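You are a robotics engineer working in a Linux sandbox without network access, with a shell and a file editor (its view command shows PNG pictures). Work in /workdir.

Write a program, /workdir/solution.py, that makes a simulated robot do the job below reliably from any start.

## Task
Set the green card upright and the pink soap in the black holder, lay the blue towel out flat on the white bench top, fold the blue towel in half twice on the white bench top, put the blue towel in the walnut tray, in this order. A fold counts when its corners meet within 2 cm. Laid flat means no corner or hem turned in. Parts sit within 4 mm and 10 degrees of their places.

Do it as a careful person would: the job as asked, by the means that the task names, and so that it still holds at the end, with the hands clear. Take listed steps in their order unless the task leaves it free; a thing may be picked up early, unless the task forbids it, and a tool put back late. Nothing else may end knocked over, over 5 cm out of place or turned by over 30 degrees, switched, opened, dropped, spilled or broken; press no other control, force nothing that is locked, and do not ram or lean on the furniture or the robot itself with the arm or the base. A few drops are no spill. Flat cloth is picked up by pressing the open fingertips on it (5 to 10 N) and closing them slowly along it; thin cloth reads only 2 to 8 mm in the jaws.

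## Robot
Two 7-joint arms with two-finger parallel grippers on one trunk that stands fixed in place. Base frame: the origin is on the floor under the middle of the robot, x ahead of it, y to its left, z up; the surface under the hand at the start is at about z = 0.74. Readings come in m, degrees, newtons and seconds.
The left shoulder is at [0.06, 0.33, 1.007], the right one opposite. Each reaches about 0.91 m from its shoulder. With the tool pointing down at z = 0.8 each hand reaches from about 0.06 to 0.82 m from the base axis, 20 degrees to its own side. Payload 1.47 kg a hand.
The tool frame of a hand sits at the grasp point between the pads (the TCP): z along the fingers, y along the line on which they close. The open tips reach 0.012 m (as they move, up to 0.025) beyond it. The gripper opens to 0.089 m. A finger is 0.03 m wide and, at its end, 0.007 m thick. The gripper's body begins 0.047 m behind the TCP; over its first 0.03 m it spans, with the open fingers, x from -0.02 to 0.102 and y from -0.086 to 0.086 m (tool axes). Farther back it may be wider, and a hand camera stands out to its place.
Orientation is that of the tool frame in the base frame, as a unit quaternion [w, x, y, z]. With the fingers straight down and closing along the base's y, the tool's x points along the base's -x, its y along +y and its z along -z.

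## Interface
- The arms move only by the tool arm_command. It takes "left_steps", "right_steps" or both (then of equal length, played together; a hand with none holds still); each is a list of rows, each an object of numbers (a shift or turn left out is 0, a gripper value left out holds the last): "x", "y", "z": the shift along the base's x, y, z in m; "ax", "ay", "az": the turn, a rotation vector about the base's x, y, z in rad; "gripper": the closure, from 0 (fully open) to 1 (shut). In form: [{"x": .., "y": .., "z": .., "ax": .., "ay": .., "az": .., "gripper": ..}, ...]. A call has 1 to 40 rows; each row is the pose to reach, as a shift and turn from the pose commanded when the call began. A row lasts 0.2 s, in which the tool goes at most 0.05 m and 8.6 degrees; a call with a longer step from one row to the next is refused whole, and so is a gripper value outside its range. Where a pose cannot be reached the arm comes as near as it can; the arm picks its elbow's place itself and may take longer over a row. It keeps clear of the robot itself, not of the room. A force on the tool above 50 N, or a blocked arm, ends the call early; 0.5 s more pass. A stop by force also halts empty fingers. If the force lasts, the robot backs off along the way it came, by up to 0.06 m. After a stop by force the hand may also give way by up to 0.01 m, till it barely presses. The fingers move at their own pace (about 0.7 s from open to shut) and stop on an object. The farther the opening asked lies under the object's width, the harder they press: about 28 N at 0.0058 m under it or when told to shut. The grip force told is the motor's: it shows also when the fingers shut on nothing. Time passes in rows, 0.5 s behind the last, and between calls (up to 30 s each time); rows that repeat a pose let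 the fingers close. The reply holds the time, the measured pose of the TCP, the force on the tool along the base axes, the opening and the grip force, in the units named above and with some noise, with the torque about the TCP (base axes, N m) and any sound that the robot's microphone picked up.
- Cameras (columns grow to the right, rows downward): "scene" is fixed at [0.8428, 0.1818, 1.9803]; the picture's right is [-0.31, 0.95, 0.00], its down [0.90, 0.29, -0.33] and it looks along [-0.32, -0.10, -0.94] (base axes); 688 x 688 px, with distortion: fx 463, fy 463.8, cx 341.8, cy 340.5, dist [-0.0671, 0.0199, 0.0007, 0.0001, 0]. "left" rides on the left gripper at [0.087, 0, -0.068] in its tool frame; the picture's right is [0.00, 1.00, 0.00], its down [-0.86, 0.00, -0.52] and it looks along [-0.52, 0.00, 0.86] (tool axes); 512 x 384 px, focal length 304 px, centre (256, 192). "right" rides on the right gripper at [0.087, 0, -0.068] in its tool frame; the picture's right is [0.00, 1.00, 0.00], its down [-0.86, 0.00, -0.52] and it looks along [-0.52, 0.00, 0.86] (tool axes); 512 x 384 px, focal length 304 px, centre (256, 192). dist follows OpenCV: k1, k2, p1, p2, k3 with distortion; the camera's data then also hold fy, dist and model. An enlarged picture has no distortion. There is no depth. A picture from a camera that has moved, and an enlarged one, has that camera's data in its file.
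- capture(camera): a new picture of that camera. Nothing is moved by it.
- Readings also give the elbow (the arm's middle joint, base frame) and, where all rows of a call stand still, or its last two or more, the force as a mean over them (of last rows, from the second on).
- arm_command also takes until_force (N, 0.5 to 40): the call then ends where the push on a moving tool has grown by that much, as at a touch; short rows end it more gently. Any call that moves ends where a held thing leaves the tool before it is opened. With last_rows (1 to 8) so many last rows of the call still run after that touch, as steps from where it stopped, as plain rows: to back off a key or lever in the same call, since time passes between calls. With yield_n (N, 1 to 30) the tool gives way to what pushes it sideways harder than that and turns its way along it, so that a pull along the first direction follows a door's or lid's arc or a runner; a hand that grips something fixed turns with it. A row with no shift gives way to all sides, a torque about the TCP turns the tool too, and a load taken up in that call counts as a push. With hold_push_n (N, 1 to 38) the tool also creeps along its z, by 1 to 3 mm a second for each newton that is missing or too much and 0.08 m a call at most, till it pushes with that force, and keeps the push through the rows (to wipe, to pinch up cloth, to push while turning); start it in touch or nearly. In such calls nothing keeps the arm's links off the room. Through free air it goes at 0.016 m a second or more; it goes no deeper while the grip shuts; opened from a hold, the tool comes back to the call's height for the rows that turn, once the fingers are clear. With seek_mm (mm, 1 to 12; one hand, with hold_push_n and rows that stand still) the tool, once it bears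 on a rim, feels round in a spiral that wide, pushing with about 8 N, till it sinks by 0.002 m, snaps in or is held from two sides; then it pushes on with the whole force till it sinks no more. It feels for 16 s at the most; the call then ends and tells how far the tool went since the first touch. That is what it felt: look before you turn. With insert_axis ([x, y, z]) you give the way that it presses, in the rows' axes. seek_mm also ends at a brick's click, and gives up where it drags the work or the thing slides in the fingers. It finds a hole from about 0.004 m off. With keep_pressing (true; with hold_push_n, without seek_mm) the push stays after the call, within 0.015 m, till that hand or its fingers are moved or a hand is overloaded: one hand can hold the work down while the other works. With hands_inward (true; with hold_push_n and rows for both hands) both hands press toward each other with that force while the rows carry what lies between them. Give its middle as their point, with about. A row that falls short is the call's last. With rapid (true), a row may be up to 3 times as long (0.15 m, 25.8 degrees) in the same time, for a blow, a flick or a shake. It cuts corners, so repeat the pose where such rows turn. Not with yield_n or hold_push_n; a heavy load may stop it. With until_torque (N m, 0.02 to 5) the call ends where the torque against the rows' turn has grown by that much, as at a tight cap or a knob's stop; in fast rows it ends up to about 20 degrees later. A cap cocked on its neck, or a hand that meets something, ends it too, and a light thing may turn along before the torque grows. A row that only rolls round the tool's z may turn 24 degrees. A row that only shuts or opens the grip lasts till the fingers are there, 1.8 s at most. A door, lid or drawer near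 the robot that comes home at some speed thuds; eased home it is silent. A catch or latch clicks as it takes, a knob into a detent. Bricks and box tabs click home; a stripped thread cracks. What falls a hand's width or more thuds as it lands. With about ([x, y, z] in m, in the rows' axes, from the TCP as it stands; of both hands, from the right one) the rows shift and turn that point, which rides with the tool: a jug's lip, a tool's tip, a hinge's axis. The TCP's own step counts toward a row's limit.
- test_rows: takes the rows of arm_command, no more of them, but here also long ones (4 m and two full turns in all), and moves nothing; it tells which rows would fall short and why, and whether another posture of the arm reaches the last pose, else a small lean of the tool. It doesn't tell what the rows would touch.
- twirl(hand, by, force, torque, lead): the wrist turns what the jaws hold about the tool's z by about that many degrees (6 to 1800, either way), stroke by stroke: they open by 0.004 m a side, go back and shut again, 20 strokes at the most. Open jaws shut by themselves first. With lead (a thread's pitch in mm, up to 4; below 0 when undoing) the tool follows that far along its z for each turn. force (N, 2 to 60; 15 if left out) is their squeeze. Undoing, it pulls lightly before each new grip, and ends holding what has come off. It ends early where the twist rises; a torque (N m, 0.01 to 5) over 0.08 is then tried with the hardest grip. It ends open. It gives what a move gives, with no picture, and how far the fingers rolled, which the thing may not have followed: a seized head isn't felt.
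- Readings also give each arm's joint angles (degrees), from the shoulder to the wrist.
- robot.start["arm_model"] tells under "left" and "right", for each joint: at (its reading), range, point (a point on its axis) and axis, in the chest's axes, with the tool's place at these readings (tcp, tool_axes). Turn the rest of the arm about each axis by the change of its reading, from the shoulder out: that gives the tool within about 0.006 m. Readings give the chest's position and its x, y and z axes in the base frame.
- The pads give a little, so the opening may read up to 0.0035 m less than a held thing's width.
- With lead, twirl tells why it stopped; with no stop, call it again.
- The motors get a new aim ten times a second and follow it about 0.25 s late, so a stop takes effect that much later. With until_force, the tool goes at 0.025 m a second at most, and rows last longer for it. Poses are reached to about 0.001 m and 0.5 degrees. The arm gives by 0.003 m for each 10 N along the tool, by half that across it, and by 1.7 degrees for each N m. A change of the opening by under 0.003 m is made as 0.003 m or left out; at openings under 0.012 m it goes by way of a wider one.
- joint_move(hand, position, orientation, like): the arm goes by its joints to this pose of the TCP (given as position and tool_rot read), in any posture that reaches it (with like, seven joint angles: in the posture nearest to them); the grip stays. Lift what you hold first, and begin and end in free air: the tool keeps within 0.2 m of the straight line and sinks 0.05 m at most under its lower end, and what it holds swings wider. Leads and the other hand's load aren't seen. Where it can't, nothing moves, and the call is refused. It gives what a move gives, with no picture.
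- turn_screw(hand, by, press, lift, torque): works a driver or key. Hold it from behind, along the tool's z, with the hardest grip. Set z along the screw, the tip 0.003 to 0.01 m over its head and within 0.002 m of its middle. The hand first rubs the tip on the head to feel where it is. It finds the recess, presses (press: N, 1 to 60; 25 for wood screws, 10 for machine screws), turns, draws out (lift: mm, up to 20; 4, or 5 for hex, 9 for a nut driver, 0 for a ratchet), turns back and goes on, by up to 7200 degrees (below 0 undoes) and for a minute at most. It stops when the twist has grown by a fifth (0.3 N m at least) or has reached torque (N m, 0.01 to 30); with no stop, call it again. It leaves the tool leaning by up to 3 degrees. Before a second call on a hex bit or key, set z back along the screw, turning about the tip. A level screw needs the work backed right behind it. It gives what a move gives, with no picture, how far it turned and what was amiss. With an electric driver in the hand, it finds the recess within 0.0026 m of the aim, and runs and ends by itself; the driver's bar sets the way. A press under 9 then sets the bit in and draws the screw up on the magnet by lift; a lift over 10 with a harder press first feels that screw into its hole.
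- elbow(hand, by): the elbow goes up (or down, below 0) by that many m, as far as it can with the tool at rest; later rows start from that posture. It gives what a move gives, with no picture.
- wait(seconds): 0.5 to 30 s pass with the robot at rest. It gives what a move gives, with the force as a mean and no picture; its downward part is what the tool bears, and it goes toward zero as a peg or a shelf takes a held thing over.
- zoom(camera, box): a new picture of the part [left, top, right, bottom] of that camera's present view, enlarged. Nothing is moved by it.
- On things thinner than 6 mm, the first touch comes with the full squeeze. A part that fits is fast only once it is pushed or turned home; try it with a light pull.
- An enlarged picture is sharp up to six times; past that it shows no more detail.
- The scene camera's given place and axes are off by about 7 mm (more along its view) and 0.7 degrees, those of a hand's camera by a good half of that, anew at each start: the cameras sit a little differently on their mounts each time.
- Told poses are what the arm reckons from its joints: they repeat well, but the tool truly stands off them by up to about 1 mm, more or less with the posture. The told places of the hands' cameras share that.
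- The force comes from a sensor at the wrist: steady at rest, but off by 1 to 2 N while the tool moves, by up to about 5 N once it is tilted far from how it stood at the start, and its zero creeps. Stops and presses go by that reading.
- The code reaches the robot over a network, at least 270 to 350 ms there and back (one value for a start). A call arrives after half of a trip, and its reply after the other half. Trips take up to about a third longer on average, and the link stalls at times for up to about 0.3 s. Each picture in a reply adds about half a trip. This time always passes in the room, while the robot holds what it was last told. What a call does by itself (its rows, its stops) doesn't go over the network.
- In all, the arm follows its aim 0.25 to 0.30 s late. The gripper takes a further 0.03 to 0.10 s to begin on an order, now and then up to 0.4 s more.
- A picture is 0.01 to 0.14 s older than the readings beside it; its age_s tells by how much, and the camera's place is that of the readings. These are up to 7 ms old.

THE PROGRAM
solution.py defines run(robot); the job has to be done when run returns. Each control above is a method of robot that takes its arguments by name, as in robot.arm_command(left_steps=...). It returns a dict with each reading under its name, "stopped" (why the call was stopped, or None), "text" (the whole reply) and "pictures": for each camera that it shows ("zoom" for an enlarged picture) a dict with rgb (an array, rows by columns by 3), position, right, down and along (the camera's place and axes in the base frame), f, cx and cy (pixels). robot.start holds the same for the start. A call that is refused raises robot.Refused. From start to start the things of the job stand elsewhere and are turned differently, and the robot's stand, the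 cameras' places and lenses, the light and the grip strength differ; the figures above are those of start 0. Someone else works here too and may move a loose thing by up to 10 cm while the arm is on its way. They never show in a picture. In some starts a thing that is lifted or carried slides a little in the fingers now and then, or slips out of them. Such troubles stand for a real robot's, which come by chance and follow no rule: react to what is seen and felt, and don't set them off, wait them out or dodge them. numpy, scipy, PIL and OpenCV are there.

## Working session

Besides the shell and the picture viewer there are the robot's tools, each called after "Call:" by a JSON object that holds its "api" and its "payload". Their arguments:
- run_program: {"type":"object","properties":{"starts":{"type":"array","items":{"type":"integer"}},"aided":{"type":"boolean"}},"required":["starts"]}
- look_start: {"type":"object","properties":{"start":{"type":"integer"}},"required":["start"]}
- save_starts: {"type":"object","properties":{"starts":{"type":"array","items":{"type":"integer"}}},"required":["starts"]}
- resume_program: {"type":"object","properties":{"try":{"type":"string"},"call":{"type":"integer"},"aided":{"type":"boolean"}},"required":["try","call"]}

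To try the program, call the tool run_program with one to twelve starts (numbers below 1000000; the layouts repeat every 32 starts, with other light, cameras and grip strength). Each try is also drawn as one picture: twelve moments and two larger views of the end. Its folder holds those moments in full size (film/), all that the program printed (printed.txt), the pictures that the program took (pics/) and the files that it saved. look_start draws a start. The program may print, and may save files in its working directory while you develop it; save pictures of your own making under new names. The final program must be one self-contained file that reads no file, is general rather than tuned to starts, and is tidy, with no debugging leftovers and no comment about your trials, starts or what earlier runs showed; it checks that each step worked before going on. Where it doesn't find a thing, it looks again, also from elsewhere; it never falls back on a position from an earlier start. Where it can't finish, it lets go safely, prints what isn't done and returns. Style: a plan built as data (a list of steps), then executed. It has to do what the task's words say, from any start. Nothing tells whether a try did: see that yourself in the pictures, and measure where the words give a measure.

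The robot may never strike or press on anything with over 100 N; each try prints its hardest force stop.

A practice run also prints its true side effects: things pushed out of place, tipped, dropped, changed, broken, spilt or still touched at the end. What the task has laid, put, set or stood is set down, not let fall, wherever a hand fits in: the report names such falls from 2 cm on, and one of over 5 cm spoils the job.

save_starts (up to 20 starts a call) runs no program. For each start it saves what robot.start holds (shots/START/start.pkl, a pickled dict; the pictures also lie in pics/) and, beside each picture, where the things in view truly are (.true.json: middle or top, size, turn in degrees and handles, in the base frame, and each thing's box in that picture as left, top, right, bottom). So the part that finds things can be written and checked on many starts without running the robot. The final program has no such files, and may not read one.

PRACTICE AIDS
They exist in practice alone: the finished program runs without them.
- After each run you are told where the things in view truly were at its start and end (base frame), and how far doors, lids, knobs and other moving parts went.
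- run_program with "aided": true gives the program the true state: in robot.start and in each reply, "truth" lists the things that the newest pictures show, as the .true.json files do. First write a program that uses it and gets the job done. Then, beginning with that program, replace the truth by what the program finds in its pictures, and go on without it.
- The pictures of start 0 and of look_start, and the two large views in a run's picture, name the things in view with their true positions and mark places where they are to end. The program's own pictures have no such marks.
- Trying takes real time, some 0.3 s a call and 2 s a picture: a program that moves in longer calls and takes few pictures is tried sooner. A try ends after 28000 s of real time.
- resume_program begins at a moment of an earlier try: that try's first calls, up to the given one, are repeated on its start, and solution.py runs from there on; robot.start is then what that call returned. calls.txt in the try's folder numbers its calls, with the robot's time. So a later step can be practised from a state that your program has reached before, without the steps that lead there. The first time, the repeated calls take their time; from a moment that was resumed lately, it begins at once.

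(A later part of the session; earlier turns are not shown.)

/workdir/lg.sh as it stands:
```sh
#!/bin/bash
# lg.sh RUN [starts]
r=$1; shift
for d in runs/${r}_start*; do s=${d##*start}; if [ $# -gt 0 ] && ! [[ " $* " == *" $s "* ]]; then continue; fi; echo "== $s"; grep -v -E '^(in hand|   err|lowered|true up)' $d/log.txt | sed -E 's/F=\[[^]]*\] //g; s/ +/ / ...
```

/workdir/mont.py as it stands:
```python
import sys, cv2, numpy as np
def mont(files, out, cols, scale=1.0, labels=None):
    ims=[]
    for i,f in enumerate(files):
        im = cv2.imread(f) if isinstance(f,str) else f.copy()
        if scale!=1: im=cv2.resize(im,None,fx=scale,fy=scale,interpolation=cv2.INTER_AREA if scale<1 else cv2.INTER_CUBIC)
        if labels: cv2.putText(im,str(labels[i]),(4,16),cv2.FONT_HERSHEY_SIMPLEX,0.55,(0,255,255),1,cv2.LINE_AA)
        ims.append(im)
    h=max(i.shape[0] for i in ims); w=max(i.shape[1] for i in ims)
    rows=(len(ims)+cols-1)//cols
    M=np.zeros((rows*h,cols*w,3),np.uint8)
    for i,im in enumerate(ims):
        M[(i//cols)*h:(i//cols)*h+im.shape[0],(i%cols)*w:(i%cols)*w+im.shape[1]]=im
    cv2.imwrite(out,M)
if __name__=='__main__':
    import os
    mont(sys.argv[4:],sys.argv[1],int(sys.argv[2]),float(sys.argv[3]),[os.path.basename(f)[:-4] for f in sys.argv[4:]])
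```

```bash
cd /workdir; cat src/j_fold.py; head -12 src/k_plan.py
```

```text
# ---------------------------------------------------------------- folding the towel and putting it away

class Folder:
    """Folds the near end of the flat towel onto the far end, then its right side onto its left, and puts it in the tray."""

    DRAG = 0.01               # how far a fold draws the lower layers towards the crease
    SPRING = (0.041, 0.058)   # how far an edge springs forward when it is let go, in the first and the second fold
    SKEW = 0.005              # the upper half is laid to the left by part of what the second crease takes up
    TILT = 14.0               # with this tilt one fingertip is on the bench and the other on the pile
    BITE = 0.08               # the opening at which the folded towel is taken
    FLOOR = 0.005             # the height of the tray's floor
    MEET = 0.018              # how far apart corners may look that meet
    LIFT = [(0.04, 0.075, -10)]
    LAY = [(0.21, 0.075, -38), (0.1, 0.075, -38), (0.06, 0.045, -35), (0.047, 0.022, -10)]

    def __init__(self, cloth):
        self.cloth, self.rig, self.station, self.eyes = cloth, cloth.rig, cloth.station, cloth.eyes
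        self.overhang = 0.0

    def arch(self, starts, ends, shares, tilt=(0.0, 0.0)):
        """Poses on the arches along which the hands turn cloth over; their tilt fades on the way."""
        paths = {h: [] for h in starts}
        for (hand, start), share in product(starts.items(), shares):
            way = ends[hand] - start.position
            position = (start.position + way * (share + (1 - math.cos(math.pi * share)) / 2) / 2
                        + UP * 0.35 * np.linalg.norm(way) * math.sin(math.pi * share))
            paths[hand].append(self.cloth.passable(hand, start.but(position=position, lean=start.lean - np.multiply(tilt, share))))
        return paths

    def turn_over(self, bases, aim, z, tilt=(0.0, 0.0)):
        """Carries the held edge over to two corners and lets go where `aim` says. Returns the corners as seen on the way."""
        starts = {h: self.rig.pose(h) for h in HANDS}
        self.rig.go(self.arch(starts, aim(bases), np.linspace(0.1, 0.7, 6), tilt), 0.12)
        self.cloth.check_grips()
        seen = {h: self.cloth.close_look(h, corner, z, 0.05) for h, corner in bases.items()}
        if not any(seen.values()):
            raise Trouble("the towel's corners are not where they were")
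        bases = {h: seen[h] or bases[h].moved(seen[other(h)].tip - bases[other(h)].tip) for h in HANDS}
        self.rig.go(self.arch(starts, aim(bases), (0.8, 0.9, 1.0), tilt), 0.08)
        self.cloth.check_grips()
        dev_over(self, bases)  # DEV
        self.cloth.let_go(HANDS)
        return bases

    def pull(self, hem, way):
        """How far the flat towel can be drawn in by its near hem, so that the folds are in easier reach."""
        room = Room(self.station)

        def allowed(pull):
            line = np.linspace(*hem, 20) - way * pull
            return (line[:, 0].min() > 0.19 and (line + way * LENGTH)[:, 0].max() > 0.6
                    and room.bench.margin(line + way * LENGTH / 2).min() > 0.05 and room.grid.read(room.space, line).min() > 0.004)

        return max(takewhile(allowed, np.arange(0.01, 0.25, 0.01)), default=0.0)

    def first_fold(self):
        near_left, near_right, far_right, far_left = self.cloth.sheet(TOP + 0.005)[1]
        hem, way = unit(near_right.tip - near_left.tip), direction(self.cloth.yaw)
        self.cloth.take_corners({"left": near_left, "right": near_right}, {"left": hem, "right": -hem})
        span = self.cloth.edge()[2]
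        pull = self.pull(np.array([near_left.tip, near_right.tip]), way)
        self.rig.go({h: [self.cloth.passable(h, self.rig.pose(h).but(at_height(-way * pull * share, 0.0), z=TOP + 0.025))
                         for share in (0.1, 0.55, 1.0)] for h in HANDS}, 0.15)

        def aim(bases):
            side = unit(bases["left"].tip - bases["right"].tip)
            centre = (bases["left"].tip + bases["right"].tip) / 2 + self.SPRING[0] * across(side) + self.SKEW * side
            side = direction(angle_of(side) + math.degrees(self.SKEW / 0.2))
            return {h: at_height(centre + SIDE[h] * span / 2 * side, TOP + 0.017) for h in HANDS}

        shift = -way * (pull + self.DRAG)
        self.cloth.centre = self.cloth.centre + shift + way * LENGTH / 4
        self.turn_over({"left": far_left.moved(shift), "right": far_right.moved(shift)}, aim, TOP + 0.005)

    def side_pinches(self, near, far, lean):
        """The two grips on the right side of the once folded towel; the near hand leans away from the far one."""
        hem = unit(near.tip - far.tip)
        inward = across(-hem)
        how = dict(height=0.017, sweep=0.021 * inward)
        return [Pinch(near.tip - 0.028 * hem + 0.017 * inward, -hem, tilt=self.TILT * inward - lean * hem, **how),
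                Pinch(far.tip + 0.022 * hem + 0.017 * inward, hem, tilt=self.TILT * inward, **how)]

    def share_out(self, near, far, way):
        """For the second fold: the near and the far hand, how far the near one leans, and which way round each is."""
        options = []
        for hands, lean in product((HANDS, HANDS[::-1]), range(0, 37, 6)):
            pinches = dict(zip(hands, self.side_pinches(near, far, lean)))
            costs, facings = zip(*(self.cloth.approach(h, pinch) for h, pinch in pinches.items()))
            starts = {h: self.cloth.pose_for(h, pinches[h], facing) for h, facing in zip(hands, facings)}
            paths = self.arch(starts, {h: start.position + at_height(0.21 * way, 0.04) for h, start in starts.items()},
                              (0.0, 0.5, 1.0), self.TILT * way)
            stages = [dict(zip(hands, poses)) for poses in zip(*paths.values())]
            stages.append({h: self.rig.leaning(h, start.but(z=TOP + 0.13)) for h, start in starts.items()})
            cost = (sum(costs) + sum(self.cloth.effort(h, path[-1]) for h, path in paths.items())
                    + 600 * max(0.035 - min(self.rig.gap(stage, False) for stage in stages), 0)
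                    + 40 * max(-min(self.rig.gap(stage) for stage in stages), 0))
            options.append((cost, hands, lean, dict(zip(hands, facings))))
        log('  second fold', min(options, key=lambda option: option[0]))  # DEV
        return min(options, key=lambda option: option[0])[1:]

    def second_fold(self):
        near_left, near_right, far_right, far_left = self.cloth.sheet(TOP + 0.01)[1]
        way = across(direction(self.cloth.yaw))
        (near, far), lean, facings = self.share_out(near_right, far_right, way)
        self.cloth.hover(dict(zip((near, far), self.side_pinches(near_right, far_right, lean))), facings)
        closer = [self.cloth.close_look(h, corner, TOP + 0.008) for h, corner in ((near, near_right), (far, far_right))]
        if not closer[1]:
            raise Trouble("a corner of the towel is not where it was")
        closer[0] = closer[0] or near_right.moved(closer[1].tip - far_right.tip)
        self.cloth.pinch(dict(zip((near, far), self.side_pinches(*closer, lean))), facings)
        span = self.cloth.edge()[2]

        def aim(bases):
            hem = unit(bases[near].tip - bases[far].tip)
            place = bases[far].tip + 0.02 * hem + self.SPRING[1] * across(hem)
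            return {far: at_height(place, TOP + 0.06), near: at_height(place + span * hem, TOP + 0.06)}

        shift = way * self.DRAG / 2
        self.cloth.centre = self.cloth.centre + shift + way * WIDTH / 4
        base = self.turn_over({near: near_left.moved(shift), far: far_left.moved(shift)}, aim, TOP + 0.01, self.TILT * way)[far]
        corner = far_left.moved(base.tip - far_left.tip)
        self.overhang = ((self.cloth.layers(far, corner, TOP + 0.015)[1] - base.tip) @ way).max()
        log('  overhang %.1f' % (self.overhang * 1000))  # DEV
        self.smooth(corner, 0.0)

    def smooth(self, corner, floor):
        """Walks the top layer out to the open corner with two fingertips, in strokes, till it follows no further."""
        along = direction(self.cloth.yaw)
        way, lags = across(along), [1.0, 1.0]

        def stroke(top):
            return Pinch(top - 0.027 * along - 0.034 * way, -along, 0.042, 4.0, height=floor + 0.018)

        _, facing, hand = min((*self.cloth.approach(h, stroke(corner.tip)), h) for h in HANDS)
        for _ in range(6):
            self.cloth.hover({hand: stroke(corner.tip - 0.01 * way)}, {hand: facing})
            top, outer = self.cloth.layers(hand, corner, TOP + floor + 0.018)
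            lags.append(((outer - top) @ way).max())
            if lags[-1] < 0.009 or lags[-1] > lags[-2 if lags[-1] < 0.012 else -3] - 0.003:
                break
            self.cloth.walk(hand, stroke(top), facing, min(lags[-1] - 0.003, 0.016) * way)
            corner = corner.moved(outer[1] - corner.tip)

    def spread(self, corner, z):
        """How far apart the layers' tips are at a corner."""
        tips = np.vstack(self.cloth.layers("scene", corner, z))
        return distance_matrix(tips, tips).max()

    def folded(self, sides, open_corners, z):
        """Whether the towel has its near, right, far and left side of these lengths, and its corners meet."""
        outline, corners = self.cloth.sheet(z)
        tips = np.array([corner.tip for corner in corners])
        lengths, filled = np.linalg.norm(tips - np.roll(tips, -1, 0), axis=1), outline.area / cv2.contourArea(tips.astype(np.float32))
        log('  sides', (lengths * 1000).round(1), 'filled %.3f yaw %.0f' % (filled, self.cloth.yaw), tips.mean(0).round(3))  # DEV
        dev_measure(self, tips)  # DEV
        return (np.all(np.abs(lengths - sides) < 0.02) and 0.94 < filled < 1.16
                and all(self.spread(corners[index], z) < self.MEET for index in open_corners))

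    def folded_once(self):
        return self.folded((0.295, 0.215, 0.3, 0.215), (2, 3), TOP + 0.01)

    def folded_twice(self, floor=0.0):
        return self.folded((0.14, 0.217, 0.14, 0.217), (3,), TOP + floor + 0.018) and self.overhang < 0.014

    def crease_pinch(self, towel):
        """The grip on the middle of the second crease: one finger holds the pile down while the other pushes the crease up."""
        along, inward = towel.axes[:2, :2].T
        return Pinch(towel.origin[:2] + (self.BITE / 2 - 0.008) * inward, -along, self.BITE, 10.0,
                     self.TILT * inward, 0.015, (self.BITE - 0.02) / 2 * inward)

    def bed(self, towel):
        """Where the middle of the crease is to lie in the tray."""
        tray = self.station.where(TRAY)
        return Frame.level(tray.origin, towel.yaw + wrap(tray.yaw - towel.yaw, 180)) @ Frame.level((0.0, -WIDTH / 4, 0.0), 0)

    def carrying(self, hand, facing, towel, stops):
        """Poses of the hand that holds the crease, each by its distance from the place of the crease, its height and its lean."""
        return [self.rig.leaning(hand, Pose(towel.outward((0.0, y, z)), towel.yaw + facing - 180, lean * towel.axes[:2, 1]),
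                                 towel.axes[:2, 0]) for y, z, lean in stops]

    def take_crease(self):
        """Pinches all layers of the folded towel at its second crease. Returns the hand and where the crease lies."""
        _, near, far, _ = (corner.tip for corner in self.cloth.sheet(TOP + 0.015)[1])
        towel, options = Frame.level(at_height((near + far) / 2, TOP), angle_of(far - near)), []
        for hand in HANDS:
            cost, facing = self.cloth.approach(hand, self.crease_pinch(towel))
            path = self.carrying(hand, facing, towel, self.LIFT) + self.carrying(hand, facing, self.bed(towel), self.LAY)
            options.append((cost + sum(self.cloth.effort(hand, pose) for pose in path) + 3 * (hand == "left"), hand, facing))
        log('  carrier', options)  # DEV
        _, hand, facing = min(options)
        self.cloth.hover({hand: self.crease_pinch(towel)}, {hand: facing})
        outline = Outline(self.eyes.look(hand), towel.origin, 0.08, TOP + 0.015)
        edge = towel.inward(np.insert(outline.border[outline.known], 2, TOP, axis=1))
        edge = edge[(np.abs(edge[:, 0]) < 0.04) & (np.abs(edge[:, 1]) < 0.025), 1]
        if len(edge) < 8:
            raise Trouble("the towel's crease is not where it was")
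        towel.origin += np.median(edge) * towel.axes[:, 1]
        self.cloth.pinch({hand: self.crease_pinch(towel)}, {hand: facing})
        if self.rig.opening(hand) < 0.012:
            self.spread_crease(hand, towel)
            raise Trouble("the fingers hold only some of the layers")
        return hand, towel

    def spread_crease(self, hand, towel):
        """Lets go of the crease the way it was taken."""
        pose, travel = self.rig.pose(hand), self.BITE - 0.02
        self.rig.play({hand: [pose.but(-towel.axes[:, 1] * share * travel / 2, opening=0.02 + share * travel)
                              for share in (0.25, 0.5, 0.75, 1.0)]})
        self.cloth.let_go([hand], self.BITE)

    def put_away(self):
        """Lays the folded towel in the tray, crease first; the fingers lean so that the hanging layers do not shift."""
        hand, towel = self.take_crease()
        path = partial(self.carrying, hand, self.cloth.holding[hand])
        self.rig.go({hand: path(towel, self.LIFT) + path(self.bed(towel), self.LAY[:1])}, 0.12)
        self.cloth.check_grips()
        self.station.look_again(TRAY)
        self.rig.go({hand: path(self.bed(towel), self.LAY)}, 0.08)
        self.cloth.check_grips()
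        self.cloth.centre, self.cloth.yaw = self.station.where(TRAY).origin[:2], self.bed(towel).yaw
        self.spread_crease(hand, self.bed(towel))
        self.smooth(self.cloth.sheet(TOP + 0.02)[1][3], self.FLOOR)

    def in_tray(self):
        self.station.look_again(TRAY)
        border = np.insert(self.cloth.look(TOP + 0.02).border, 2, TOP, axis=1)
        over = (np.abs(self.station.where(TRAY).inward(border)) - TRAY.size / 2)[:, :2].max()
        log('  over the rim', round(over * 1000, 1))  # DEV
        return over < -0.004 and self.folded_twice(self.FLOOR)


# ---------------------------------------------------------------- the plan

class Step(NamedTuple):
    words: str
    act: Callable
    check: Callable
    tries: int
    builds_on_last: bool = False
    lasts: Callable = None
```

```bash
cd /workdir; W=200 ./lg.sh 113 6 9 12 | grep -v -E 'survey|again|raised' | cut -c1-200 | head -230
```

```text
== 12
[0 rt0] CK 0 STEP 0 get ready
[21 rt19] CK 13 STEP 1 set the green card upright in the 
seated green card 1.0 [-0.3243 0.2714 -1.907 ] 2.3550543820222876 -0.45016531103220814
[72 rt59] CK 41 STEP 2 set the pink soap in the black hol
seated pink soap 1.0 [-0.2381 -3.1561 0.1062] 0.16901136257892518 -0.4127065639419527
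[140 rt117] CK 84 STEP 3 lay the blue towel out flat
 flat site 0.15 [ 0.53 -0.12] 5
[149 rt126] look 88 area 0.30 open 0.31 | 2.7 #2 d5 | 4.2 #3 d2
 pair 99 []
 close 91 left doubt 4.5 moved [1. 9.] #3 d6.9
[164.9 rt142] pinched lean [0] l: p=[ 0.32 -0.025 0.746] o=0.0141 r: p=[ 0.3 -0.52 0.999] o=0.0399
 HELD l #3 d41 o13.5
[176 rt168] look 98 area 0.41 open 0.44 | 0.1 #0 d5 | 0.2 #1 d4
 TRAIL 98 second l #3 open 0.44 q3 18 D r0.05 z 3 in 17 - | B r0.35 z 3 in 8 dbt 0.1 | C r0.42 z 4 in 1 dbt 0.2
 second 5.0 [6.5 5. 7.4 6.6]
 close 101 right doubt 0.0 moved [-6. 6.] #0 d3.4
[195.5 rt202] pinched lean [0] l: p=[0.793 0.038 0.78 ] o=0.0033 r: p=[ 0.481 -0.055 0.743] o=0.0072
 HELD l #3 d43 o3.3 r #0 d19 o6.3
[206.1 rt227] stretched 0.341 stopped in row 6 (right hand): the force on the tool changed by as muc l: p=[0.224 0.028 1.2 ] o=0.0033 r: p=[ 0.254 -0.312 1.2 ] o=0.0063
 wide right {'left': (np.float64(0.6), [0.5, -0.2], 30), 'right': (np.float64(1.9), [0.5, -0.14], -120)}
[227 rt276] look 114 area 0.68 open 0.75 | 2.3 #2 d56 | 3.7 #1 d3
 TRAIL 114 second r #0 open 0.75 q3 -2 D r0.21 z 4 in 1 dbt 3.7 | B r0.34 z38 in 1 dbt11.5 | C r0.35 z10 in 12 - 
 second 17.4 [32.8 17.4]
[236 rt296] look 117 area 0.39 open 0.41 | 0.0 #2 d4 | 5.2 #3 d6
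 TRAIL 117 second r #0 open 0.41 q3 21 D r0.19 z 3 in 26 - | B r0.28 z 3 in 8 dbt 5.2 | C r0.46 z 3 in 5 dbt 0.0
 second 6.2 [ 6.2 30.8]
 close 119 left doubt 0.0 moved [-1. 2.] #2 d2.1
[247.7 rt318] pinched lean [4] l: p=[ 0.667 -0.056 0.743] o=0.0048 r: p=[ 0.237 -0.097 0.78 ] o=0.0063
 HELD r #0 d18 o6.3 l #2 d19 o4.8
[261.1 rt352] stretched 0.484 stopped in row 15 (right hand): the force on the tool changed by as mu l: p=[0.217 0.099 1.2 ] o=0.0048 r: p=[ 0.26 -0.383 1.2 ] o=0.0063
 wide left {'left': (np.float64(0.3), [0.48, -0.16], 180), 'right': (np.float64(0.6), [0.45, -0.13], -170)}
[280 rt397] look 132 area 0.55 open 0.57 | 0.0 #3 d5 | 0.1 #1 d4 | 2.7 #0 d6
 TRAIL 132 second l #2 open 0.57 q3 -1 D r0.24 z 3 in 2 dbt 0.0 | B r0.40 z 3 in 2 dbt 0.1 | C r0.51 z 5 in 4 dbt 2.7
 second 0.5 [0.5 2.2]
 close 134 right doubt 0.0 moved [-2. 4.] #3 d0.7
[289.8 rt418] pinched lean [0] l: p=[0.347 0.08 0.766] o=0.0048 r: p=[ 0.513 -0.077 0.743] o=0.0057
 HELD l #2 d14 o4.8 r #3 d16 o5.1
[299.6 rt442] stretched 0.229 stopped in row 4 (right hand): the force on the tool changed by as muc l: p=[ 0.228 -0.028 1.2 ] o=0.0048 r: p=[ 0.248 -0.256 1.199] o=0.0051
[316 rt469] look 149 area 0.89 open 0.91 | 0.0 #1 d9 | 0.0 #3 d4 | 0.1 #0 d12
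 flat? [ -1. 2. -20. -69. -42. -28.] 0.985 1.043
 TRUE open 0.91 top 0.773
FAILED lay the blue towel out flat
[316 rt469] CK 149 STEP 3 lay the blue towel out flat
 flat site 0.15 [ 0.53 -0.12] 5
[316 rt472] look 150 area 0.89 open 0.91 | 0.0 #1 d9 | 0.0 #0 d13 | 0.0 #3 d4
 pair 1.4 [ 1.4 9.7 41.8 144.9]
 close 152 left doubt 0.2 moved [-8. 3.] #1 d1.7
 close 153 right doubt 0.0 moved [-12. 2.] #0 d1.1
[333.6 rt489] pinched lean [0, 0] l: p=[ 0.355 -0.003 0.743] o=0.006 r: p=[ 0.339 -0.257 0.743] o=0.0048
 HELD l #1 d23 o5.1 r #0 d17 o4.8
[344.3 rt516] stretched 0.263 stopped in row 5 (right hand): the force on the tool changed by as muc l: p=[ 0.231 -0.011 1.201] o=0.0051 r: p=[ 0.254 -0.272 1.2 ] o=0.0048
[363 rt541] look 169 area 0.91 open 0.93 | 0.0 #3 d10 | 0.4 #2 d10 | 4.3 #1 d33 | 4.6 #0 d30
 flat? [ -4. -36. 0. -32. -24. -34.] 0.985 1.021
 TRUE open 0.93 top 0.76
FAILED lay the blue towel out flat
[363 rt541] CK 169 STEP 3 lay the blue towel out flat
 flat site 0.15 [ 0.53 -0.12] 5
[363 rt544] look 170 area 0.91 open 0.93 | 0.0 #3 d11 | 0.3 #2 d10 | 4.4 #1 d34 | 4.6 #0 d30
 pair 1.9 [1.9]
 close 172 left doubt 0.1 moved [-8. 5.] #2 d0.4
 close 173 right doubt 0.0 moved [-11. 2.] #3 d0.9
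[381.1 rt567] pinched lean [0, 0] l: p=[0.325 0.002 0.743] o=0.0057 r: p=[ 0.353 -0.251 0.743] o=0.0081
 HELD l #2 d19 o5.1 r #3 d18 o6.9
[391.4 rt592] stretched 0.265 stopped in row 5 (left hand): the force on the tool changed by as much l: p=[ 0.231 -0.011 1.2 ] o=0.0051 r: p=[ 0.254 -0.274 1.199] o=0.0069
[412 rt622] look 189 area 1.00 open 1.0 | 0.0 #0 d11 | 0.0 #1 d11 | 0.0 #2 d6 | 0.1 #3 d4
 flat? [-2. 3. -6. 3. -1. 1.] 0.992 1.027
 TRUE open 1.0 top 0.748
[412 rt622] CK 189 STEP 4 fold the blue towel in half
[412 rt623] look 190 area 1.00 open 1.0 | 0.0 #1 d11 | 0.0 #0 d11 | 0.0 #2 d6 | 0.1 #3 d4
 close 192 left doubt 0.0 moved [-10. 8.] #1 d0.6
 close 193 right doubt 0.0 moved [-12. -1.] #0 d1.0
[425.4 rt634] pinched lean [0, 0] l: p=[ 0.32 -0.008 0.743] o=0.006 r: p=[ 0.343 -0.265 0.743] o=0.0057
 close 198 left doubt 0.1 moved [-9. 5.] #2 d0.9
 close 199 right none
[444 rt672] look 207 area 0.51 open 0.52 | 0.1 #3 d211 | 0.2 #1 d211 | 0.9 #2 d5
 sides [293.2 214.1 301.2 211.3] filled 1.044 yaw 6 [ 0.525 -0.118]
[444 rt672] TRUE top-base L,R [[-2, 9], [5, 13]] z [13, 9, 3, 3] open 0.52
 layers 208 scene est [[-6, -13], [-4, -12], [-4, -12]] 14.5 | true [[5, 13]] SPREAD 13.6 top err [5, -1]
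 layers 209 scene est [[0, -1], [0, -1], [-2, 0]] 1.9 | true [[-2, 9]] SPREAD 9.5 top err [3, -5]
[444 rt675] look 210 area 0.51 open 0.52 | 0.1 #3 d211 | 0.1 #2 d5 | 0.2 #1 d210
 second fold (np.float64(44.27715662193192), ('left', 'right'), 6, {'left': 180, 'right': 180})
 close 213 left doubt 0.5 moved [-6. -1.] #3 d216.3
 close 214 right doubt 5.8 moved [-3. 1.] #3 d3.0
[462.0 rt691] pinched lean [41, 14] l: p=[ 0.463 -0.231 0.753] o=0.0093 r: p=[ 0.619 -0.22 0.754] o=0.0237
TROUBLE stopped in row 6 (right hand): the held thing left the tool
[495 rt757] look 231 area 0.21 open 0.23 | 1.7 #1 d72 | 3.6 #2 d21
 sides [129.2 193.8 99.1 212. ] filled 1.232 yaw -19 [ 0.498 -0.108]
[495 rt757] TRUE layers [[0, 0], [-16, -50], [121, -65], [116, -88]] z [2, 3, 3, 6] # [1, 2, 3, 0] SPREAD 145.6 open 0.23 top 0.824
[495 rt758] look 232 area 0.22 open 0.23 | 1.6 #1 d75 | 3.0 #2 d19
 sides [128.7 194.7 99.1 215.7] filled 1.239 yaw -19 [ 0.497 -0.107]
[495 rt758] TRUE layers [[0, 0], [-15, -50], [121, -65], [116, -88]] z [2, 3, 3, 6] # [1, 2, 3, 0] SPREAD 145.6 open 0.23 top 0.824
[495 rt759] look 233 area 0.22 open 0.23 | 1.5 #1 d77 | 3.5 #2 d19 | 5.8 #3 d124
 flat? [-165. -241. -195. -220. -271. -313.] 0.985 1.245
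[495 rt759] TRUE layers [[0, 0], [-15, -50], [121, -64], [117, -87]] z [2, 3, 3, 6] # [1, 2, 3, 0] SPREAD 145.6 open 0.23 top 0.824
[495 rt759] CK 233 STEP 3 lay the blue towel out flat
STOPPED
== 6
[0 rt0] CK 0 STEP 0 get ready
[27 rt21] CK 13 STEP 1 set the green card upright in the 
seated green card 1.0 [ 0.3885 -0.5887 0.4762] 1.432678124915852 -0.46963160658225434
[78 rt63] CK 39 STEP 2 set the pink soap in the black hol
seated pink soap 1.0 [ 0.4436 -4.4069 2.6081] 0.05614081535179067 -0.30109952886158453
[121 rt96] CK 60 STEP 3 lay the blue towel out flat
 flat site 0.11 [0.58 0.17] -10
[128 rt105] look 63 area 0.32 open 0.32 | 1.1 #2 d9 | 2.1 #3 d6 | 3.5 #0 d33 | 5.8 #1 d7
 pair 27.1 [27.1]
 close 65 left doubt 0.5 moved [-6. 5.] #2 d0.6
[143.0 rt123] pinched lean [0] l: p=[0.521 0.426 0.743] o=0.0077 r: p=[ 0.3 -0.521 1.001] o=0.0403
 HELD l #2 d21 o6.4
[154 rt147] look 72 area 0.45 open 0.47 | 2.6 #0 d11 | 2.7 #3 d100
 TRAIL 72 second l #2 open 0.47 q3 -8 D r0.08 z 3 in 31 - | B r0.25 z 3 in 7 - | C r0.49 z 3 in 3 dbt 2.6
 second 11.8 [12.3 11.8]
 close 74 right doubt 2.0 moved [-9. 5.] #0 d0.9
[164.7 rt168] pinched lean [0] l: p=[0.459 0.534 0.78 ] o=0.0064 r: p=[0.429 0.077 0.743] o=0.0061
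 HELD l #2 d22 o6.4 r #0 d21 o5.1
[178.0 rt197] stretched 0.499 l: p=[0.337 0.471 1.199] o=0.0064 r: p=[ 0.252 -0.021 1.2 ] o=0.0048
 wide left {'left': (np.float64(0.5), [0.61, 0.11], 20), 'right': (np.float64(0.0), [0.56, 0.3], -10)}
[196 rt234] look 87 area 0.56 open 0.59 | 0.1 #3 d8 | 0.1 #1 d9 | 4.9 #0 d11
 TRAIL 87 second l #2 open 0.59 q3 17 D r0.25 z11 in 8 dbt 0.1 | B r0.39 z 3 in 9 dbt 0.1 | C r0.50 z14 in 1 dbt 4.9
 second 1.2 [2.8 1.2]
 close 89 right doubt 0.0 moved [-8. 3.] #3 d4.6
[211.5 rt262] pinched lean [0] l: p=[0.649 0.389 0.765] o=0.0064 r: p=[0.528 0.189 0.743] o=0.0077
 HELD l #2 d19 o6.4 r #3 d14 o6.4
[222.2 rt284] stretched 0.263 stopped in row 7 (right hand): the force on the tool changed by as muc l: p=[0.318 0.354 1.2 ] o=0.0064 r: p=[0.271 0.095 1.2 ] o=0.0064
[237 rt307] look 103 area 0.93 open 0.93 | 0.0 #1 d7 | 0.1 #0 d8 | 3.5 #2 d29 | 4.8 #3 d33
 flat? [ 2. -25. 2. -30. -27. -15.] 0.985 1.014
 TRUE open 0.93 top 0.761
FAILED lay the blue towel out flat
[237 rt307] CK 103 STEP 3 lay the blue towel out flat
 flat site 0.11 [0.58 0.18] -10
[237 rt311] look 104 area 0.93 open 0.93 | 0.0 #1 d7 | 0.1 #0 d8 | 3.3 #2 d29 | 5.2 #3 d34
 pair 1.6 [1.6]
 close 106 left doubt 0.0 moved [-8. 3.] #1 d1.4
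 close 107 right doubt 0.1 moved [-7. 3.] #0 d2.5
[258.6 rt332] pinched lean [0, 0] l: p=[0.41 0.334 0.743] o=0.007 r: p=[0.361 0.087 0.743] o=0.008
 HELD l #1 d18 o6.4 r #0 d24 o7.0
[268.7 rt353] stretched 0.262 stopped in row 5 (left hand): the force on the tool changed by as much l: p=[0.317 0.357 1.2 ] o=0.0064 r: p=[0.272 0.099 1.2 ] o=0.0067
[283 rt376] look 121 area 0.93 open 0.93 | 0.0 #3 d8 | 0.0 #2 d7 | 3.0 #1 d36 | 5.1 #0 d31
 flat? [ 3. -30. 2. -26. -16. -27.] 0.985 1.017
 TRUE open 0.93 top 0.76
FAILED lay the blue towel out flat
[283 rt376] CK 121 STEP 3 lay the blue towel out flat
 flat site 0.11 [0.58 0.18] -10
[283 rt380] look 122 area 0.93 open 0.93 | 0.0 #2 d8 | 0.1 #3 d8 | 3.0 #1 d36 | 5.3 #0 d31
 pair 1.6 [1.6]
 close 124 left doubt 0.0 moved [-8. 3.] #2 d1.3
 close 125 right doubt 0.1 moved [-7. 2.] #3 d1.2
[303.7 rt404] pinched lean [0, 0] l: p=[0.409 0.346 0.743] o=0.0077 r: p=[0.368 0.091 0.743] o=0.0051
 HELD l #2 d17 o6.7 r #3 d20 o5.1
[314.1 rt430] stretched 0.263 stopped in row 5 (left hand): the force on the tool changed by as much l: p=[0.318 0.357 1.2 ] o=0.0064 r: p=[0.272 0.098 1.2 ] o=0.0048
[335 rt460] look 141 area 0.94 open 0.94 | 0.0 #0 d9 | 0.0 #1 d8 | 3.1 #2 d32 | 4.8 #3 d34
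 flat? [ 4. -26. 3. -26. -22. -17.] 0.985 1.015
 TRUE open 0.94 top 0.76
FAILED lay the blue towel out flat
[335 rt460] CK 141 STEP 3 lay the blue towel out flat
 flat site 0.11 [0.58 0.18] -10
[335 rt464] look 142 area 0.94 open 0.94 | 0.0 #1 d8 | 0.0 #0 d9 | 3.1 #2 d32 | 5.0 #3 d34
 pair 1.4 [1.4]
 close 144 left doubt 0.0 moved [-8. 3.] #1 d0.6
 close 145 right doubt 0.0 moved [-7. 2.] #0 d3.0
[354.7 rt494] pinched lean [0, 0] l: p=[0.404 0.333 0.743] o=0.007 r: p=[0.364 0.08 0.743] o=0.0058
 HELD l #1 d17 o6.7 r #0 d23 o5.1
[365.9 rt523] stretched 0.262 stopped in row 5 (left hand): the force on the tool changed by as much l: p=[0.318 0.357 1.2 ] o=0.0064 r: p=[0.272 0.1 1.2 ] o=0.0051
[385 rt552] look 161 area 0.94 open 0.94 | 0.0 #3 d8 | 0.0 #2 d8 | 3.0 #1 d36 | 5.1 #0 d32
 flat? [ 4. -26. 3. -26. -15. -24.] 0.985 1.015
 TRUE open 0.94 top 0.76
FAILED lay the blue towel out flat
[385 rt552] CK 161 STEP 3 lay the blue towel out flat
 flat site 0.11 [0.58 0.18] -10
[385 rt556] look 162 area 0.94 open 0.94 | 0.0 #2 d8 | 0.0 #3 d8 | 3.0 #1 d37 | 5.6 #0 d31
 pair 1.4 [1.4]
 close 164 left doubt 0.0 moved [-8. 3.] #2 d0.7
 close 165 right doubt 0.0 moved [-7. 2.] #3 d1.4
[405.3 rt579] pinched lean [0, 0] l: p=[0.406 0.342 0.743] o=0.007 r: p=[0.366 0.088 0.743] o=0.0077
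 HELD l #2 d19 o6.1 r #3 d20 o6.4
[414.6 rt601] stretched 0.262 stopped in row 5 (right hand): the force on the tool changed by as muc l: p=[0.317 0.358 1.2 ] o=0.0061 r: p=[0.272 0.1 1.2 ] o=0.0064
[434 rt632] look 180 area 1.02 open 1.0 | 0.0 #0 d9 | 0.0 #2 d5 | 0.0 #1 d8 | 0.1 #3 d7
 flat? [-3. 2. -3. 2. -2. 2.] 1.003 1.02
 TRUE open 1.0 top 0.75
[434 rt632] CK 180 STEP 4 fold the blue towel in half
[434 rt633] look 181 area 1.02 open 1.0 | 0.0 #0 d9 | 0.0 #2 d5 | 0.0 #3 d7 | 0.0 #1 d8
 close 183 left doubt 0.0 moved [-8. 5.] #1 d0.8
 close 184 right doubt 0.0 moved [-9. 2.] #0 d3.0
[457.6 rt662] pinched lean [0, 0] l: p=[0.405 0.337 0.743] o=0.007 r: p=[0.361 0.083 0.743] o=0.0058
 close 189 left none
 close 190 right doubt 0.0 moved [-6. 2.] #3 d6.0
[477 rt702] look 198 area 0.51 open 0.52 | 0.0 #2 d6 | 0.0 #1 d214 | 0.1 #3 d209 | 0.6 #0 d7
 sides [296.3 216.4 292.6 217.6] filled 1.034 yaw -8 [0.539 0.185]
[477 rt702] TRUE top-base L,R [[-1, 2], [5, 6]] z [13, 9, 3, 3] open 0.52
 layers 199 scene est [[-5, -4], [-1, -1], [0, 0]] 5.9 | true [[5, 6]] SPREAD 7.8 top err [5, 0]
 layers 200 scene est [[2, -2], [2, -2], [-1, 0]] 4.0 | true [[-1, 2]] SPREAD 2.2 top err [4, -1]
[477 rt705] look 201 area 0.51 open 0.52 | 0.0 #1 d214 | 0.0 #3 d209 | 0.1 #2 d6 | 0.6 #0 d6
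 second fold (np.float64(6.124767914993674), ('right', 'left'), 0, {'right': 180, 'left': 180})
 close 204 right doubt 0.0 moved [-10. -1.] #3 d217.9
 close 205 left doubt 2.5 moved [-9. -6.] #3 d2.0
[499.6 rt735] pinched lean [14, 14] l: p=[0.602 0.063 0.744] o=0.008 r: p=[0.435 0.092 0.744] o=0.0096
 close 209 right doubt 1.8 moved [-9. -1.] #1 d221.9
 close 210 left doubt 10.9 moved [-6. -3.] #1 d1.9
 OVER rel [[-2, 2], [-5, -57], [-4, -56]] z [3, 9, 59, 92] hands [[-25, -55], [-194, -52]] seen [-4.0, 3.0] base [664.0, 313.0] [0.0077, 0.0096]
 layers 215 left est [[5, 5], [5, 7], [3, 8]] 8.6 | true [[-1, 2], [-4, 23], [-4, 11]] SPREAD 23.0 top err [-5, 3]
 overhang 19.4
 layers 219 left est [[5, 7], [4, 9], [3, 9]] 9.8 | true [[-1, 2], [-4, 23], [-4, 11]] SPREAD 23.0 top err [-4, 1]
 layers 224 left est [[4, 8], [2, 10], [2, 10]] 9.8 | true [[-1, 3], [-4, 24], [-4, 11]] SPREAD 24.0 top err [-4, 1]
[538 rt794] look 229 area 0.26 open 0.27 | 0.8 #2 d133 | 1.4 #2 d254 | 3.2 #0 d6 | 3.3 #0 d216
 sides [135.9 220.3 153.2 217.5] filled 1.080 yaw -6 [0.55 0.278]
[538 rt794] TRUE layers [[0, 0], [-1, 3], [-4, 24], [-3, 11]] z [3, 8, 12, 26] # [2, 1, 0, 3] SPREAD 24.0 open 0.27 top 0.777
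 layers 230 scene est [[1, 12], [1, 12], [0, 13]] 12.9 | true [[-1, 3], [-4, 24], [-3, 11]] SPREAD 24.0 top err [4, -1]
[538 rt796] look 231 area 0.27 open 0.27 | 0.8 #2 d134 | 1.9 #2 d257 | 3.1 #0 d6 | 3.1 #0 d217
 sides [136. 220.8 155.3 221.1] filled 1.077 yaw -6 [0.548 0.277]
[538 rt796] TRUE layers [[0, 0], [-1, 3], [-4, 24], [-3, 11]] z [3, 8, 12, 26] # [2, 1, 0, 3] SPREAD 24.0 open 0.27 top 0.777
[538 rt797] look 232 area 0.27 open 0.27 | 0.8 #2 d135 | 2.9 #2 d256 | 3.2 #0 d5 | 3.5 #0 d219
 flat? [-154. -216. -137. -216. -261. -261.] 0.985 1.077
[538 rt797] TRUE layers [[0, 0], [-1, 3], [-4, 24], [-3, 11]] z [3, 8, 12, 26] # [2, 1, 0, 3] SPREAD 24.0 open 0.27 top 0.777
[538 rt797] CK 232 STEP 3 lay the blue towel out flat
STOPPED
== 9
[0 rt0] CK 0 STEP 0 get ready
[21 rt19] CK 13 STEP 1 set the green card upright in the 
TROUBLE the green card does not go into the holder
FAILED set the green card upright in the black holder
[97 rt87] CK 64 STEP 1 set the green card upright in the 
TROUBLE the green card does not go into the holder
FAILED set the green card upright in the black holder
[146 rt136] CK 102 STEP 1 set the green card upright in the 
seated green card 1.0 [ 0.6729 -0.6695 1.1331] 0.9644002400895321 -0.3257468775658765
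[171 rt157] CK 116 STEP 2 set the pink soap in the black hol
seated pink soap 1.0 [-0.325 -0.7053 3.9931] 0.09970755221493603 -0.10424530572890944
[211 rt192] CK 137 STEP 3 lay the blue towel out flat
 flat site 0.43 [0.59 0.28] -10
```

```bash
cd /workdir; cat t7.py; time timeout 500 python3 t7.py 2>&1 | tail -15; cat lg.sh
```

```text
exec(open('/workdir/dev.py').read())
import pickle
from mont import *
def cast(v,b):
    g=Grid(np.array(b[:2])-[.33,.68],np.array(b[:2])+[.33,.68],0.005); im,ok=g.from_above(v,TOP); c=np.median(im[ok],0)+4.; return c/c[1]
for f in sorted(glob.glob('runs/042_*/views.pkl')):
    T,o=pickle.load(open(f,'rb')); b=T['white bench top']['top']; T['walnut tray']=dict(centre=T['tray']['top'],yaw=T['tray']['yaw']); cs=cast(View(o['scene']),b)
    within=Bench(View(o["scene"]))
    line=f[14:16]
    for sh,z,k in ((HOLDER,TOP,1),(CARD,0.748,1),(SOAP,TOP,1),(TRAY,TOP,0)):
        v=View(o['zooms'][k]); v.cast=cs; t0=time.time()
        fr=sh.find(v,z,within); q=fr and sh.fit(v,fr,sh.colour(v))[1]*sh.likeness(v,fr,sh.colour(v)); t=T.get(sh.name)
        if fr is None or t is None: line+=' | none'; continue
        line+=f" | {((fr.origin-t['centre'])[:2]*1000).round(0)} {wrap(fr.yaw-t['yaw']-(90 if sh is TRAY else 0),sh.period):.1f} q{q:.2f} t{time.time()-t0:.1f}"
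    print(line)
32 | [ 13. -11.] 0.5 q0.86 t0.2 | [10. -7.] 1.8 q0.76 t0.0 | [14. -8.] 0.8 q1.00 t0.0 | [14. -3.] 0.4 q0.72 t0.0
33 | [ 2. -5.] -0.7 q0.99 t0.2 | [ 3. -4.] -0.3 q0.95 t0.0 | [ 4. -6.] -0.2 q1.00 t0.0 | [-1. -8.] -0.4 q0.80 t0.0
34 | [-2. -3.] -0.5 q0.93 t0.2 | [-4. -2.] 0.1 q0.94 t0.0 | [-3. -3.] -0.6 q1.00 t0.0 | [-8. -3.] -0.7 q0.72 t0.0
37 | [15. 11.] 0.4 q0.94 t0.2 | [15. 12.] 1.0 q0.68 t0.0 | [14. 12.] 0.3 q1.00 t0.0 | [15. 13.] -0.3 q0.88 t0.0
40 | [-6. 10.] 0.5 q0.88 t0.2 | [-6. 13.] -0.2 q0.82 t0.0 | [-7.  9.] 0.5 q1.00 t0.0 | [-7. 12.] 0.2 q0.47 t0.0
41 | [ 23. -20.] -0.7 q0.77 t0.2 | [ 24. -14.] 0.8 q0.88 t0.0 | [ 23. -22.] -0.5 q1.00 t0.0 | [ 18. -19.] -0.3 q0.65 t0.0
55 | [ 3. -3.] -0.5 q0.95 t0.2 | [ 4. -4.] -0.6 q0.93 t0.0 | [ 2. -5.] -0.9 q1.00 t0.0 | [-3. -1.] -0.3 q0.46 t0.0
56 | [ 24. -17.] -0.0 q0.89 t0.2 | [ 23. -17.] -1.2 q0.90 t0.0 | [ 25. -18.] 0.2 q1.00 t0.0 | [ 19. -17.] -1.0 q0.92 t0.0
57 | [-19.   3.] -0.2 q0.97 t0.2 | [-18.   7.] 0.4 q0.92 t0.0 | [-18.   4.] 0.5 q1.00 t0.0 | [-15.   7.] 0.1 q0.81 t0.0
58 | [ 2. -9.] -0.3 q1.00 t0.2 | [ 6. -5.] 0.7 q0.66 t0.0 | [ 2. -9.] 0.6 q1.00 t0.0 | [  5. -10.] -0.1 q0.92 t0.0
61 | [ 5. -2.] 0.1 q0.99 t0.2 | [ 5. -3.] -0.6 q0.97 t0.0 | [ 4. -3.] -0.1 q1.00 t0.0 | [ 3. -4.] -0.1 q0.65 t0.0
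62 | [27. -8.] -0.3 q0.85 t0.2 | [23. -9.] -0.6 q0.89 t0.0 | [24. -8.] 0.6 q1.00 t0.0 | [ 18. -15.] -0.5 q0.90 t0.0
#!/bin/bash
# lg.sh RUN [starts]
r=$1; shift
for d in runs/${r}_start*; do s=${d##*start}; if [ $# -gt 0 ] && ! [[ " $* " == *" $s "* ]]; then continue; fi; echo "== $s"; grep -v -E '^(in hand|   err|lowered|true up)' $d/log.txt | sed -E 's/F=\[[^]]*\] //g; s/ +/ /g; s/; the commanded.*one//' | cut -c1-${W:-170}; done
real	0m4.938s
user	0m4.692s
sys	0m0.274s
```

```bash
cd /workdir; grep -l "left the tool" runs/*/log.txt | while read f; do echo "$f: $(grep -B6 'left the tool' $f | grep -E 'CK|left the tool' | cut -c1-90 | tr '\n' '|')"; done | cut -c1-300 | tail -30; ls runs/113_start12; grep -E "lowered|in hand|err" runs/113_start9/log.txt | head -40
```

```text
runs/039_start15/log.txt: [24.5 rt48] up stopped in row 3 (left hand): the held thing left the tool; the comman l: p|
runs/039_start19/log.txt: [23.5 rt46] up stopped in row 3 (left hand): the held thing left the tool; the comman l: p|
runs/039_start4/log.txt: [21.7 rt38] up stopped in row 3 (left hand): the held thing left the tool; the comman l: p|
runs/043_start37/log.txt: <run_path>.Trouble: stopped in row 3 (left hand): the held thing left the tool; the comman|
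runs/046_start61/log.txt: TROUBLE stopped in row 3 (left hand): the held thing left the tool; the commanded pose is |TROUBLE stopped in row 3 (left hand): the held thing left the tool; the commanded pose is |
runs/047_start52/log.txt: [250.9 rt415] TROUBLE stopped in row 6 (left hand): the held thing left the tool; the comm|
runs/047_start57/log.txt: [159.6 rt271] TROUBLE stopped in row 4 (left hand): the held thing left the tool; the comm|[187.7 rt310] TROUBLE stopped in row 6 (right hand): the held thing left the tool; the com|[249.7 rt459] TROUBLE stopped in row 33 (left hand): the held thing left the tool; the com|[
runs/048_start41/log.txt: [243.7 rt731] trouble stopped in row 20 (right hand): the held thing left the tool; the co|[470.0 rt1689] trouble stopped in row 22 (left hand): the held thing left the tool; the co|
runs/048_start52/log.txt: TROUBLE stopped in row 5 (left hand): the held thing left the tool; the commanded pose is |<run_path>.Trouble: stopped in row 18 (left hand): the held thing left the tool; the comma|
runs/049_start57/log.txt: (0.04, 0.014, 0.019, 6, 0, 4) o [0.0039, 0.0027] [0.0035, 0.0023] [0.0035, 0.0] corner [18|(0.04, 0.014, 0.03, 9, 0, 8) o [0.0062, 0.0062] [0.0047, 0.0047] [0.0, 0.0047] corner [ 20|
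runs/112_start14/log.txt: [124 rt112] CK 70 STEP 2 set the pink soap in the black hol|TROUBLE stopped in row 3 (left hand): the held thing left the tool; the commanded pose is |
runs/113_start12/log.txt: TROUBLE stopped in row 6 (right hand): the held thing left the tool; the commanded pose is|
runs/113_start8/log.txt: [193 rt183] CK 114 STEP 2 set the pink soap in the black hol|TROUBLE stopped in row 3 (left hand): the held thing left the tool; the commanded pose is |[223 rt206] CK 132 STEP 2 set the pink soap in the black hol|TROUBLE stopped in row 1 (left hand): the held thing left the 
c_091.png
c_101.png
c_119.png
c_134.png
c_152.png
c_153.png
c_172.png
c_173.png
c_192.png
c_193.png
c_198.png
c_199.png
c_213.png
c_214.png
calls.txt
ck_0.pkl
ck_13.pkl
ck_149.pkl
ck_169.pkl
ck_189.pkl
ck_209.pkl
ck_233.pkl
ck_41.pkl
ck_84.pkl
film
film.png
l_208_scene.pkl
l_209_scene.pkl
log.txt
o_088.png
o_098.png
o_114.png
o_117.png
o_132.png
o_149.png
o_150.png
o_169.png
o_170.png
o_189.png
o_190.png
o_207.png
o_210.png
o_231.png
o_232.png
o_233.png
pics
printed.txt
solution.py
in hand 0.96875 [-6.2558  1.9032 72.4564] [-1.3861  0.3146  0.1664]
in hand 1.0 [-5.3914  0.0154 72.6603] [ 1.1488 -0.1472 -0.0524]
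   err(tool axes) held [0.3511 0.4149 0.9981] holder [-1.1442 -0.3385 -0.1362]
lowered [ 0.5285  0.2086 11.5608] [-0.4  0.4  0.1] stopped in row 7 (le
in hand 1.0 [-6.1588  0.5142 72.4642] [ 0.0333 -0.0035 -0.012 ]
   err(tool axes) held [-0.4845  0.8057  1.008 ] holder [-1.24   -0.1192 -0.1565]
lowered [ 0.3945 -0.0454 12.0313] [0.  0.2 0.1] stopped in row 6 (le
in hand 1.0 [-5.7457  0.2387 72.445 ] [-0.1435  0.0224  0.0236]
   err(tool axes) held [-0.6204  0.0522  1.5383] holder [-1.232  -0.3588 -0.1523]
lowered [ 0.0896  0.0679 12.9071] [0.  0.4 0.1] stopped in row 5 (le
in hand 1.0 [-5.7675  0.1895 72.4207] [ 0.2118 -0.0824 -0.0457]
   err(tool axes) held [-0.5682  0.0605  0.9118] holder [-1.2265 -0.4215 -0.1507]
lowered [-0.1719  0.0669 12.9105] [0.2 0.4 0.4] stopped in row 5 (le
in hand 1.0 [-5.533   0.1891 72.353 ] [-0.2089  0.1125  0.0695]
   err(tool axes) held [-0.1812  0.1594  1.7817] holder [-1.0981 -0.5641 -0.1349]
lowered [ 0.4132  0.4999 13.0299] [0.1 0.3 0.4] stopped in row 6 (le
in hand 1.0 [-5.7011 -0.2207 72.3157] [ 0.2998 -0.0715 -0.0352]
   err(tool axes) held [-0.5413  0.1946  0.4759] holder [-1.1775 -0.1567 -0.1537]
lowered [ 0.2942  0.7449 11.8495] [ 0.   0.  -0.1] stopped in row 7 (le
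in hand 1.0 [-5.5351  0.6446 72.2279] [-0.3399  0.0366  0.0514]
   err(tool axes) held [0.0338 0.7415 0.9539] holder [-0.9812  0.0321 -0.127 ]
lowered [-0.3632  0.3455 11.9475] [-0.5  0.5  0.1] stopped in row 7 (le
in hand 1.0 [-5.9579  0.4848 72.1013] [ 0.1566 -0.0137 -0.008 ]
   err(tool axes) held [-0.5665  0.555   0.5198] holder [-1.0977 -0.2233 -0.1346]
lowered [ 0.0273 -0.3877 13.2037] [0.1 0.1 0.3] stopped in row 5 (le
in hand 1.0 [-5.5729  0.1235 72.0901] [ 0.0229 -0.0207 -0.0002]
   err(tool axes) held [-0.5915  0.3149  0.5364] holder [-1.1256 -0.244  -0.145 ]
lowered [ 0.2869 -0.1149 13.1674] [ 0.3 -0.1 -0.1] stopped in row 6 (le
in hand 1.0 [-5.8082  0.2759 71.9421] [-0.0953  0.035   0.0385]
   err(tool axes) held [-0.1821  0.2734  0.5975] holder [-1.2456 -0.4153 -0.1516]
lowered [ 0.5213 -0.0497 13.5946] [ 0.   0.6 -0.1] stopped in row 5 (le
in hand 1.0 [-6.0128 -0.3457 71.9092] [ 0.3137 -0.1039 -0.0603]
   err(tool axes) held [-0.5755  0.5006 -0.198 ] holder [-1.2487 -0.2705 -0.1567]
lowered [-0.0902  0.0856 -0.8115] [0.1 0.3 0.4] stopped in row 13 (l
in hand 0.8438427264873798 [ 0.7782  0.0577 27.0976] [-0.7415 -0.3926 -0.0323]
in hand 0.8615384615384616 [ 2.1909 -0.5042 27.2925] [-0.8205 -0.3731 -0.0251]
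   err(tool axes) held [ 0.3945 -0.7815  0.0994] holder [ 0.2997 -0.6488 -0.0022]
lowered [-0.1503  0.2605  0.044 ] [-0.6  0.   0.2] stopped in row 8 (le
```

```bash
cd /workdir; cat t20.py; cat sheet.py; grep -n "CARD\b\|SOAP\b\|SLOT\|RECESS" src/d_shape.py
```

```text
exec(open('/workdir/t15.py').read().split("if __name__")[0])
for s in range(32):
    st=fake(s); c=Cloth(st); S=Spreader(c); S.choose_site(); F=Folder(c); site=S.site; way=site.axes[:2,0]
    pull=F.pull(site.outward([(-0.22,0.147,0),(-0.22,-0.147,0)])[:,:2],way)+0.01
    T=Frame(site.origin-site.axes[:,0]*pull,site.axes)
    K=lambda p,e: Corner(T.outward((*p,0))[:2],[T.axes[:2,:2]@x for x in e])
    L=[]
    def log(*a): L.append(a)
    F.share_out(K((0.005,-0.15),[(1,0),(0,1)]),K((0.22,-0.15),[(-1,0),(0,1)]),T.axes[:2,1])
    o=L[-1][1]; raised=max([l[2] for l in L if l[0]=='  raised'],default=0)
    def log(*a): pass
    tw=T@Frame.level((0.112,0.003,0),0); opts=[]
    for hand in HANDS:
        cost,facing=c.approach(hand,F.crease_pinch(tw)); path=F.carrying(hand,facing,tw,F.LIFT)+F.carrying(hand,facing,F.bed(tw),F.LAY)
        opts.append((round(float(cost+sum(c.effort(hand,p) for p in path)+3*(hand=='left')),1),hand,[round(p.lean@tw.axes[:2,0]) for p in path]))
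    print(s,'site',site.origin[:2].round(2),round(site.yaw),'pull %.2f'%pull,'f2 %.1f'%o[0],o[1][0][0],o[2],'raised %.3f'%raised,*min(opts))
import sys,glob
from mont import *
pat=sys.argv[1:]; fs=[]
H=int(pat.pop(0)); cols=int(pat.pop(0))
for p in pat: fs+=[f for f in sorted(glob.glob(p)) if '/000_' not in f]
ims=[cv2.imread(f) for f in fs]
ims=[cv2.resize(i,(int(i.shape[1]*H/i.shape[0]),H),interpolation=cv2.INTER_AREA) for i in ims]
mont(ims,'v/a.png',cols,1,[f.split('/')[1].split('start')[-1]+':'+f.split('/')[-1][:-4] for f in fs])
161:    SLOT = np.array([0.0, 0.0322, 0.016])
162:    RECESS = np.array([0.0, -0.018, 0.016])
163:    FLOOR = Hollow("recess", [RECESS + [(-0.0286, -0.0186, 0.0), (0.0286, 0.0186, 0.006)]], None)
168:        if share < self.enough or view.read(pinkness(view), frame.outward([self.RECESS]))[0] > 0.3:
174:        return np.all(np.abs(points[..., :2] - self.RECESS[:2]) < [0.028, 0.018], -1)
181:        points = np.array(list(product(np.arange(-0.068, 0.07, 0.004), np.arange(-0.062, 0.064, 0.004), [self.RECESS[2]])))
185:        pale = self.in_recess(points) & self.in_recess(points + (eye - points) * 0.006 / (eye[2] - self.RECESS[2]))
207:CARD = Shape("green card", [[(-0.045, -0.001, 0.0), (0.045, 0.001, 0.07)]], greenness)
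208:SLOTTED_CARD = Shape("green card", [[(-0.045, -0.001, 0.014), (0.045, 0.001, 0.07)]], greenness)
209:SUNK_SOAP = Shape("pink soap", [[(-0.0275, -0.0175, 0.002), (0.0275, 0.0175, 0.019)]], pinkness, rounding=0.003)
210:SOAP = Shape("pink soap", [[(-0.0275, -0.0175, 0.0), (0.0275, 0.0175, 0.019)]], pinkness, rounding=0.003)
```

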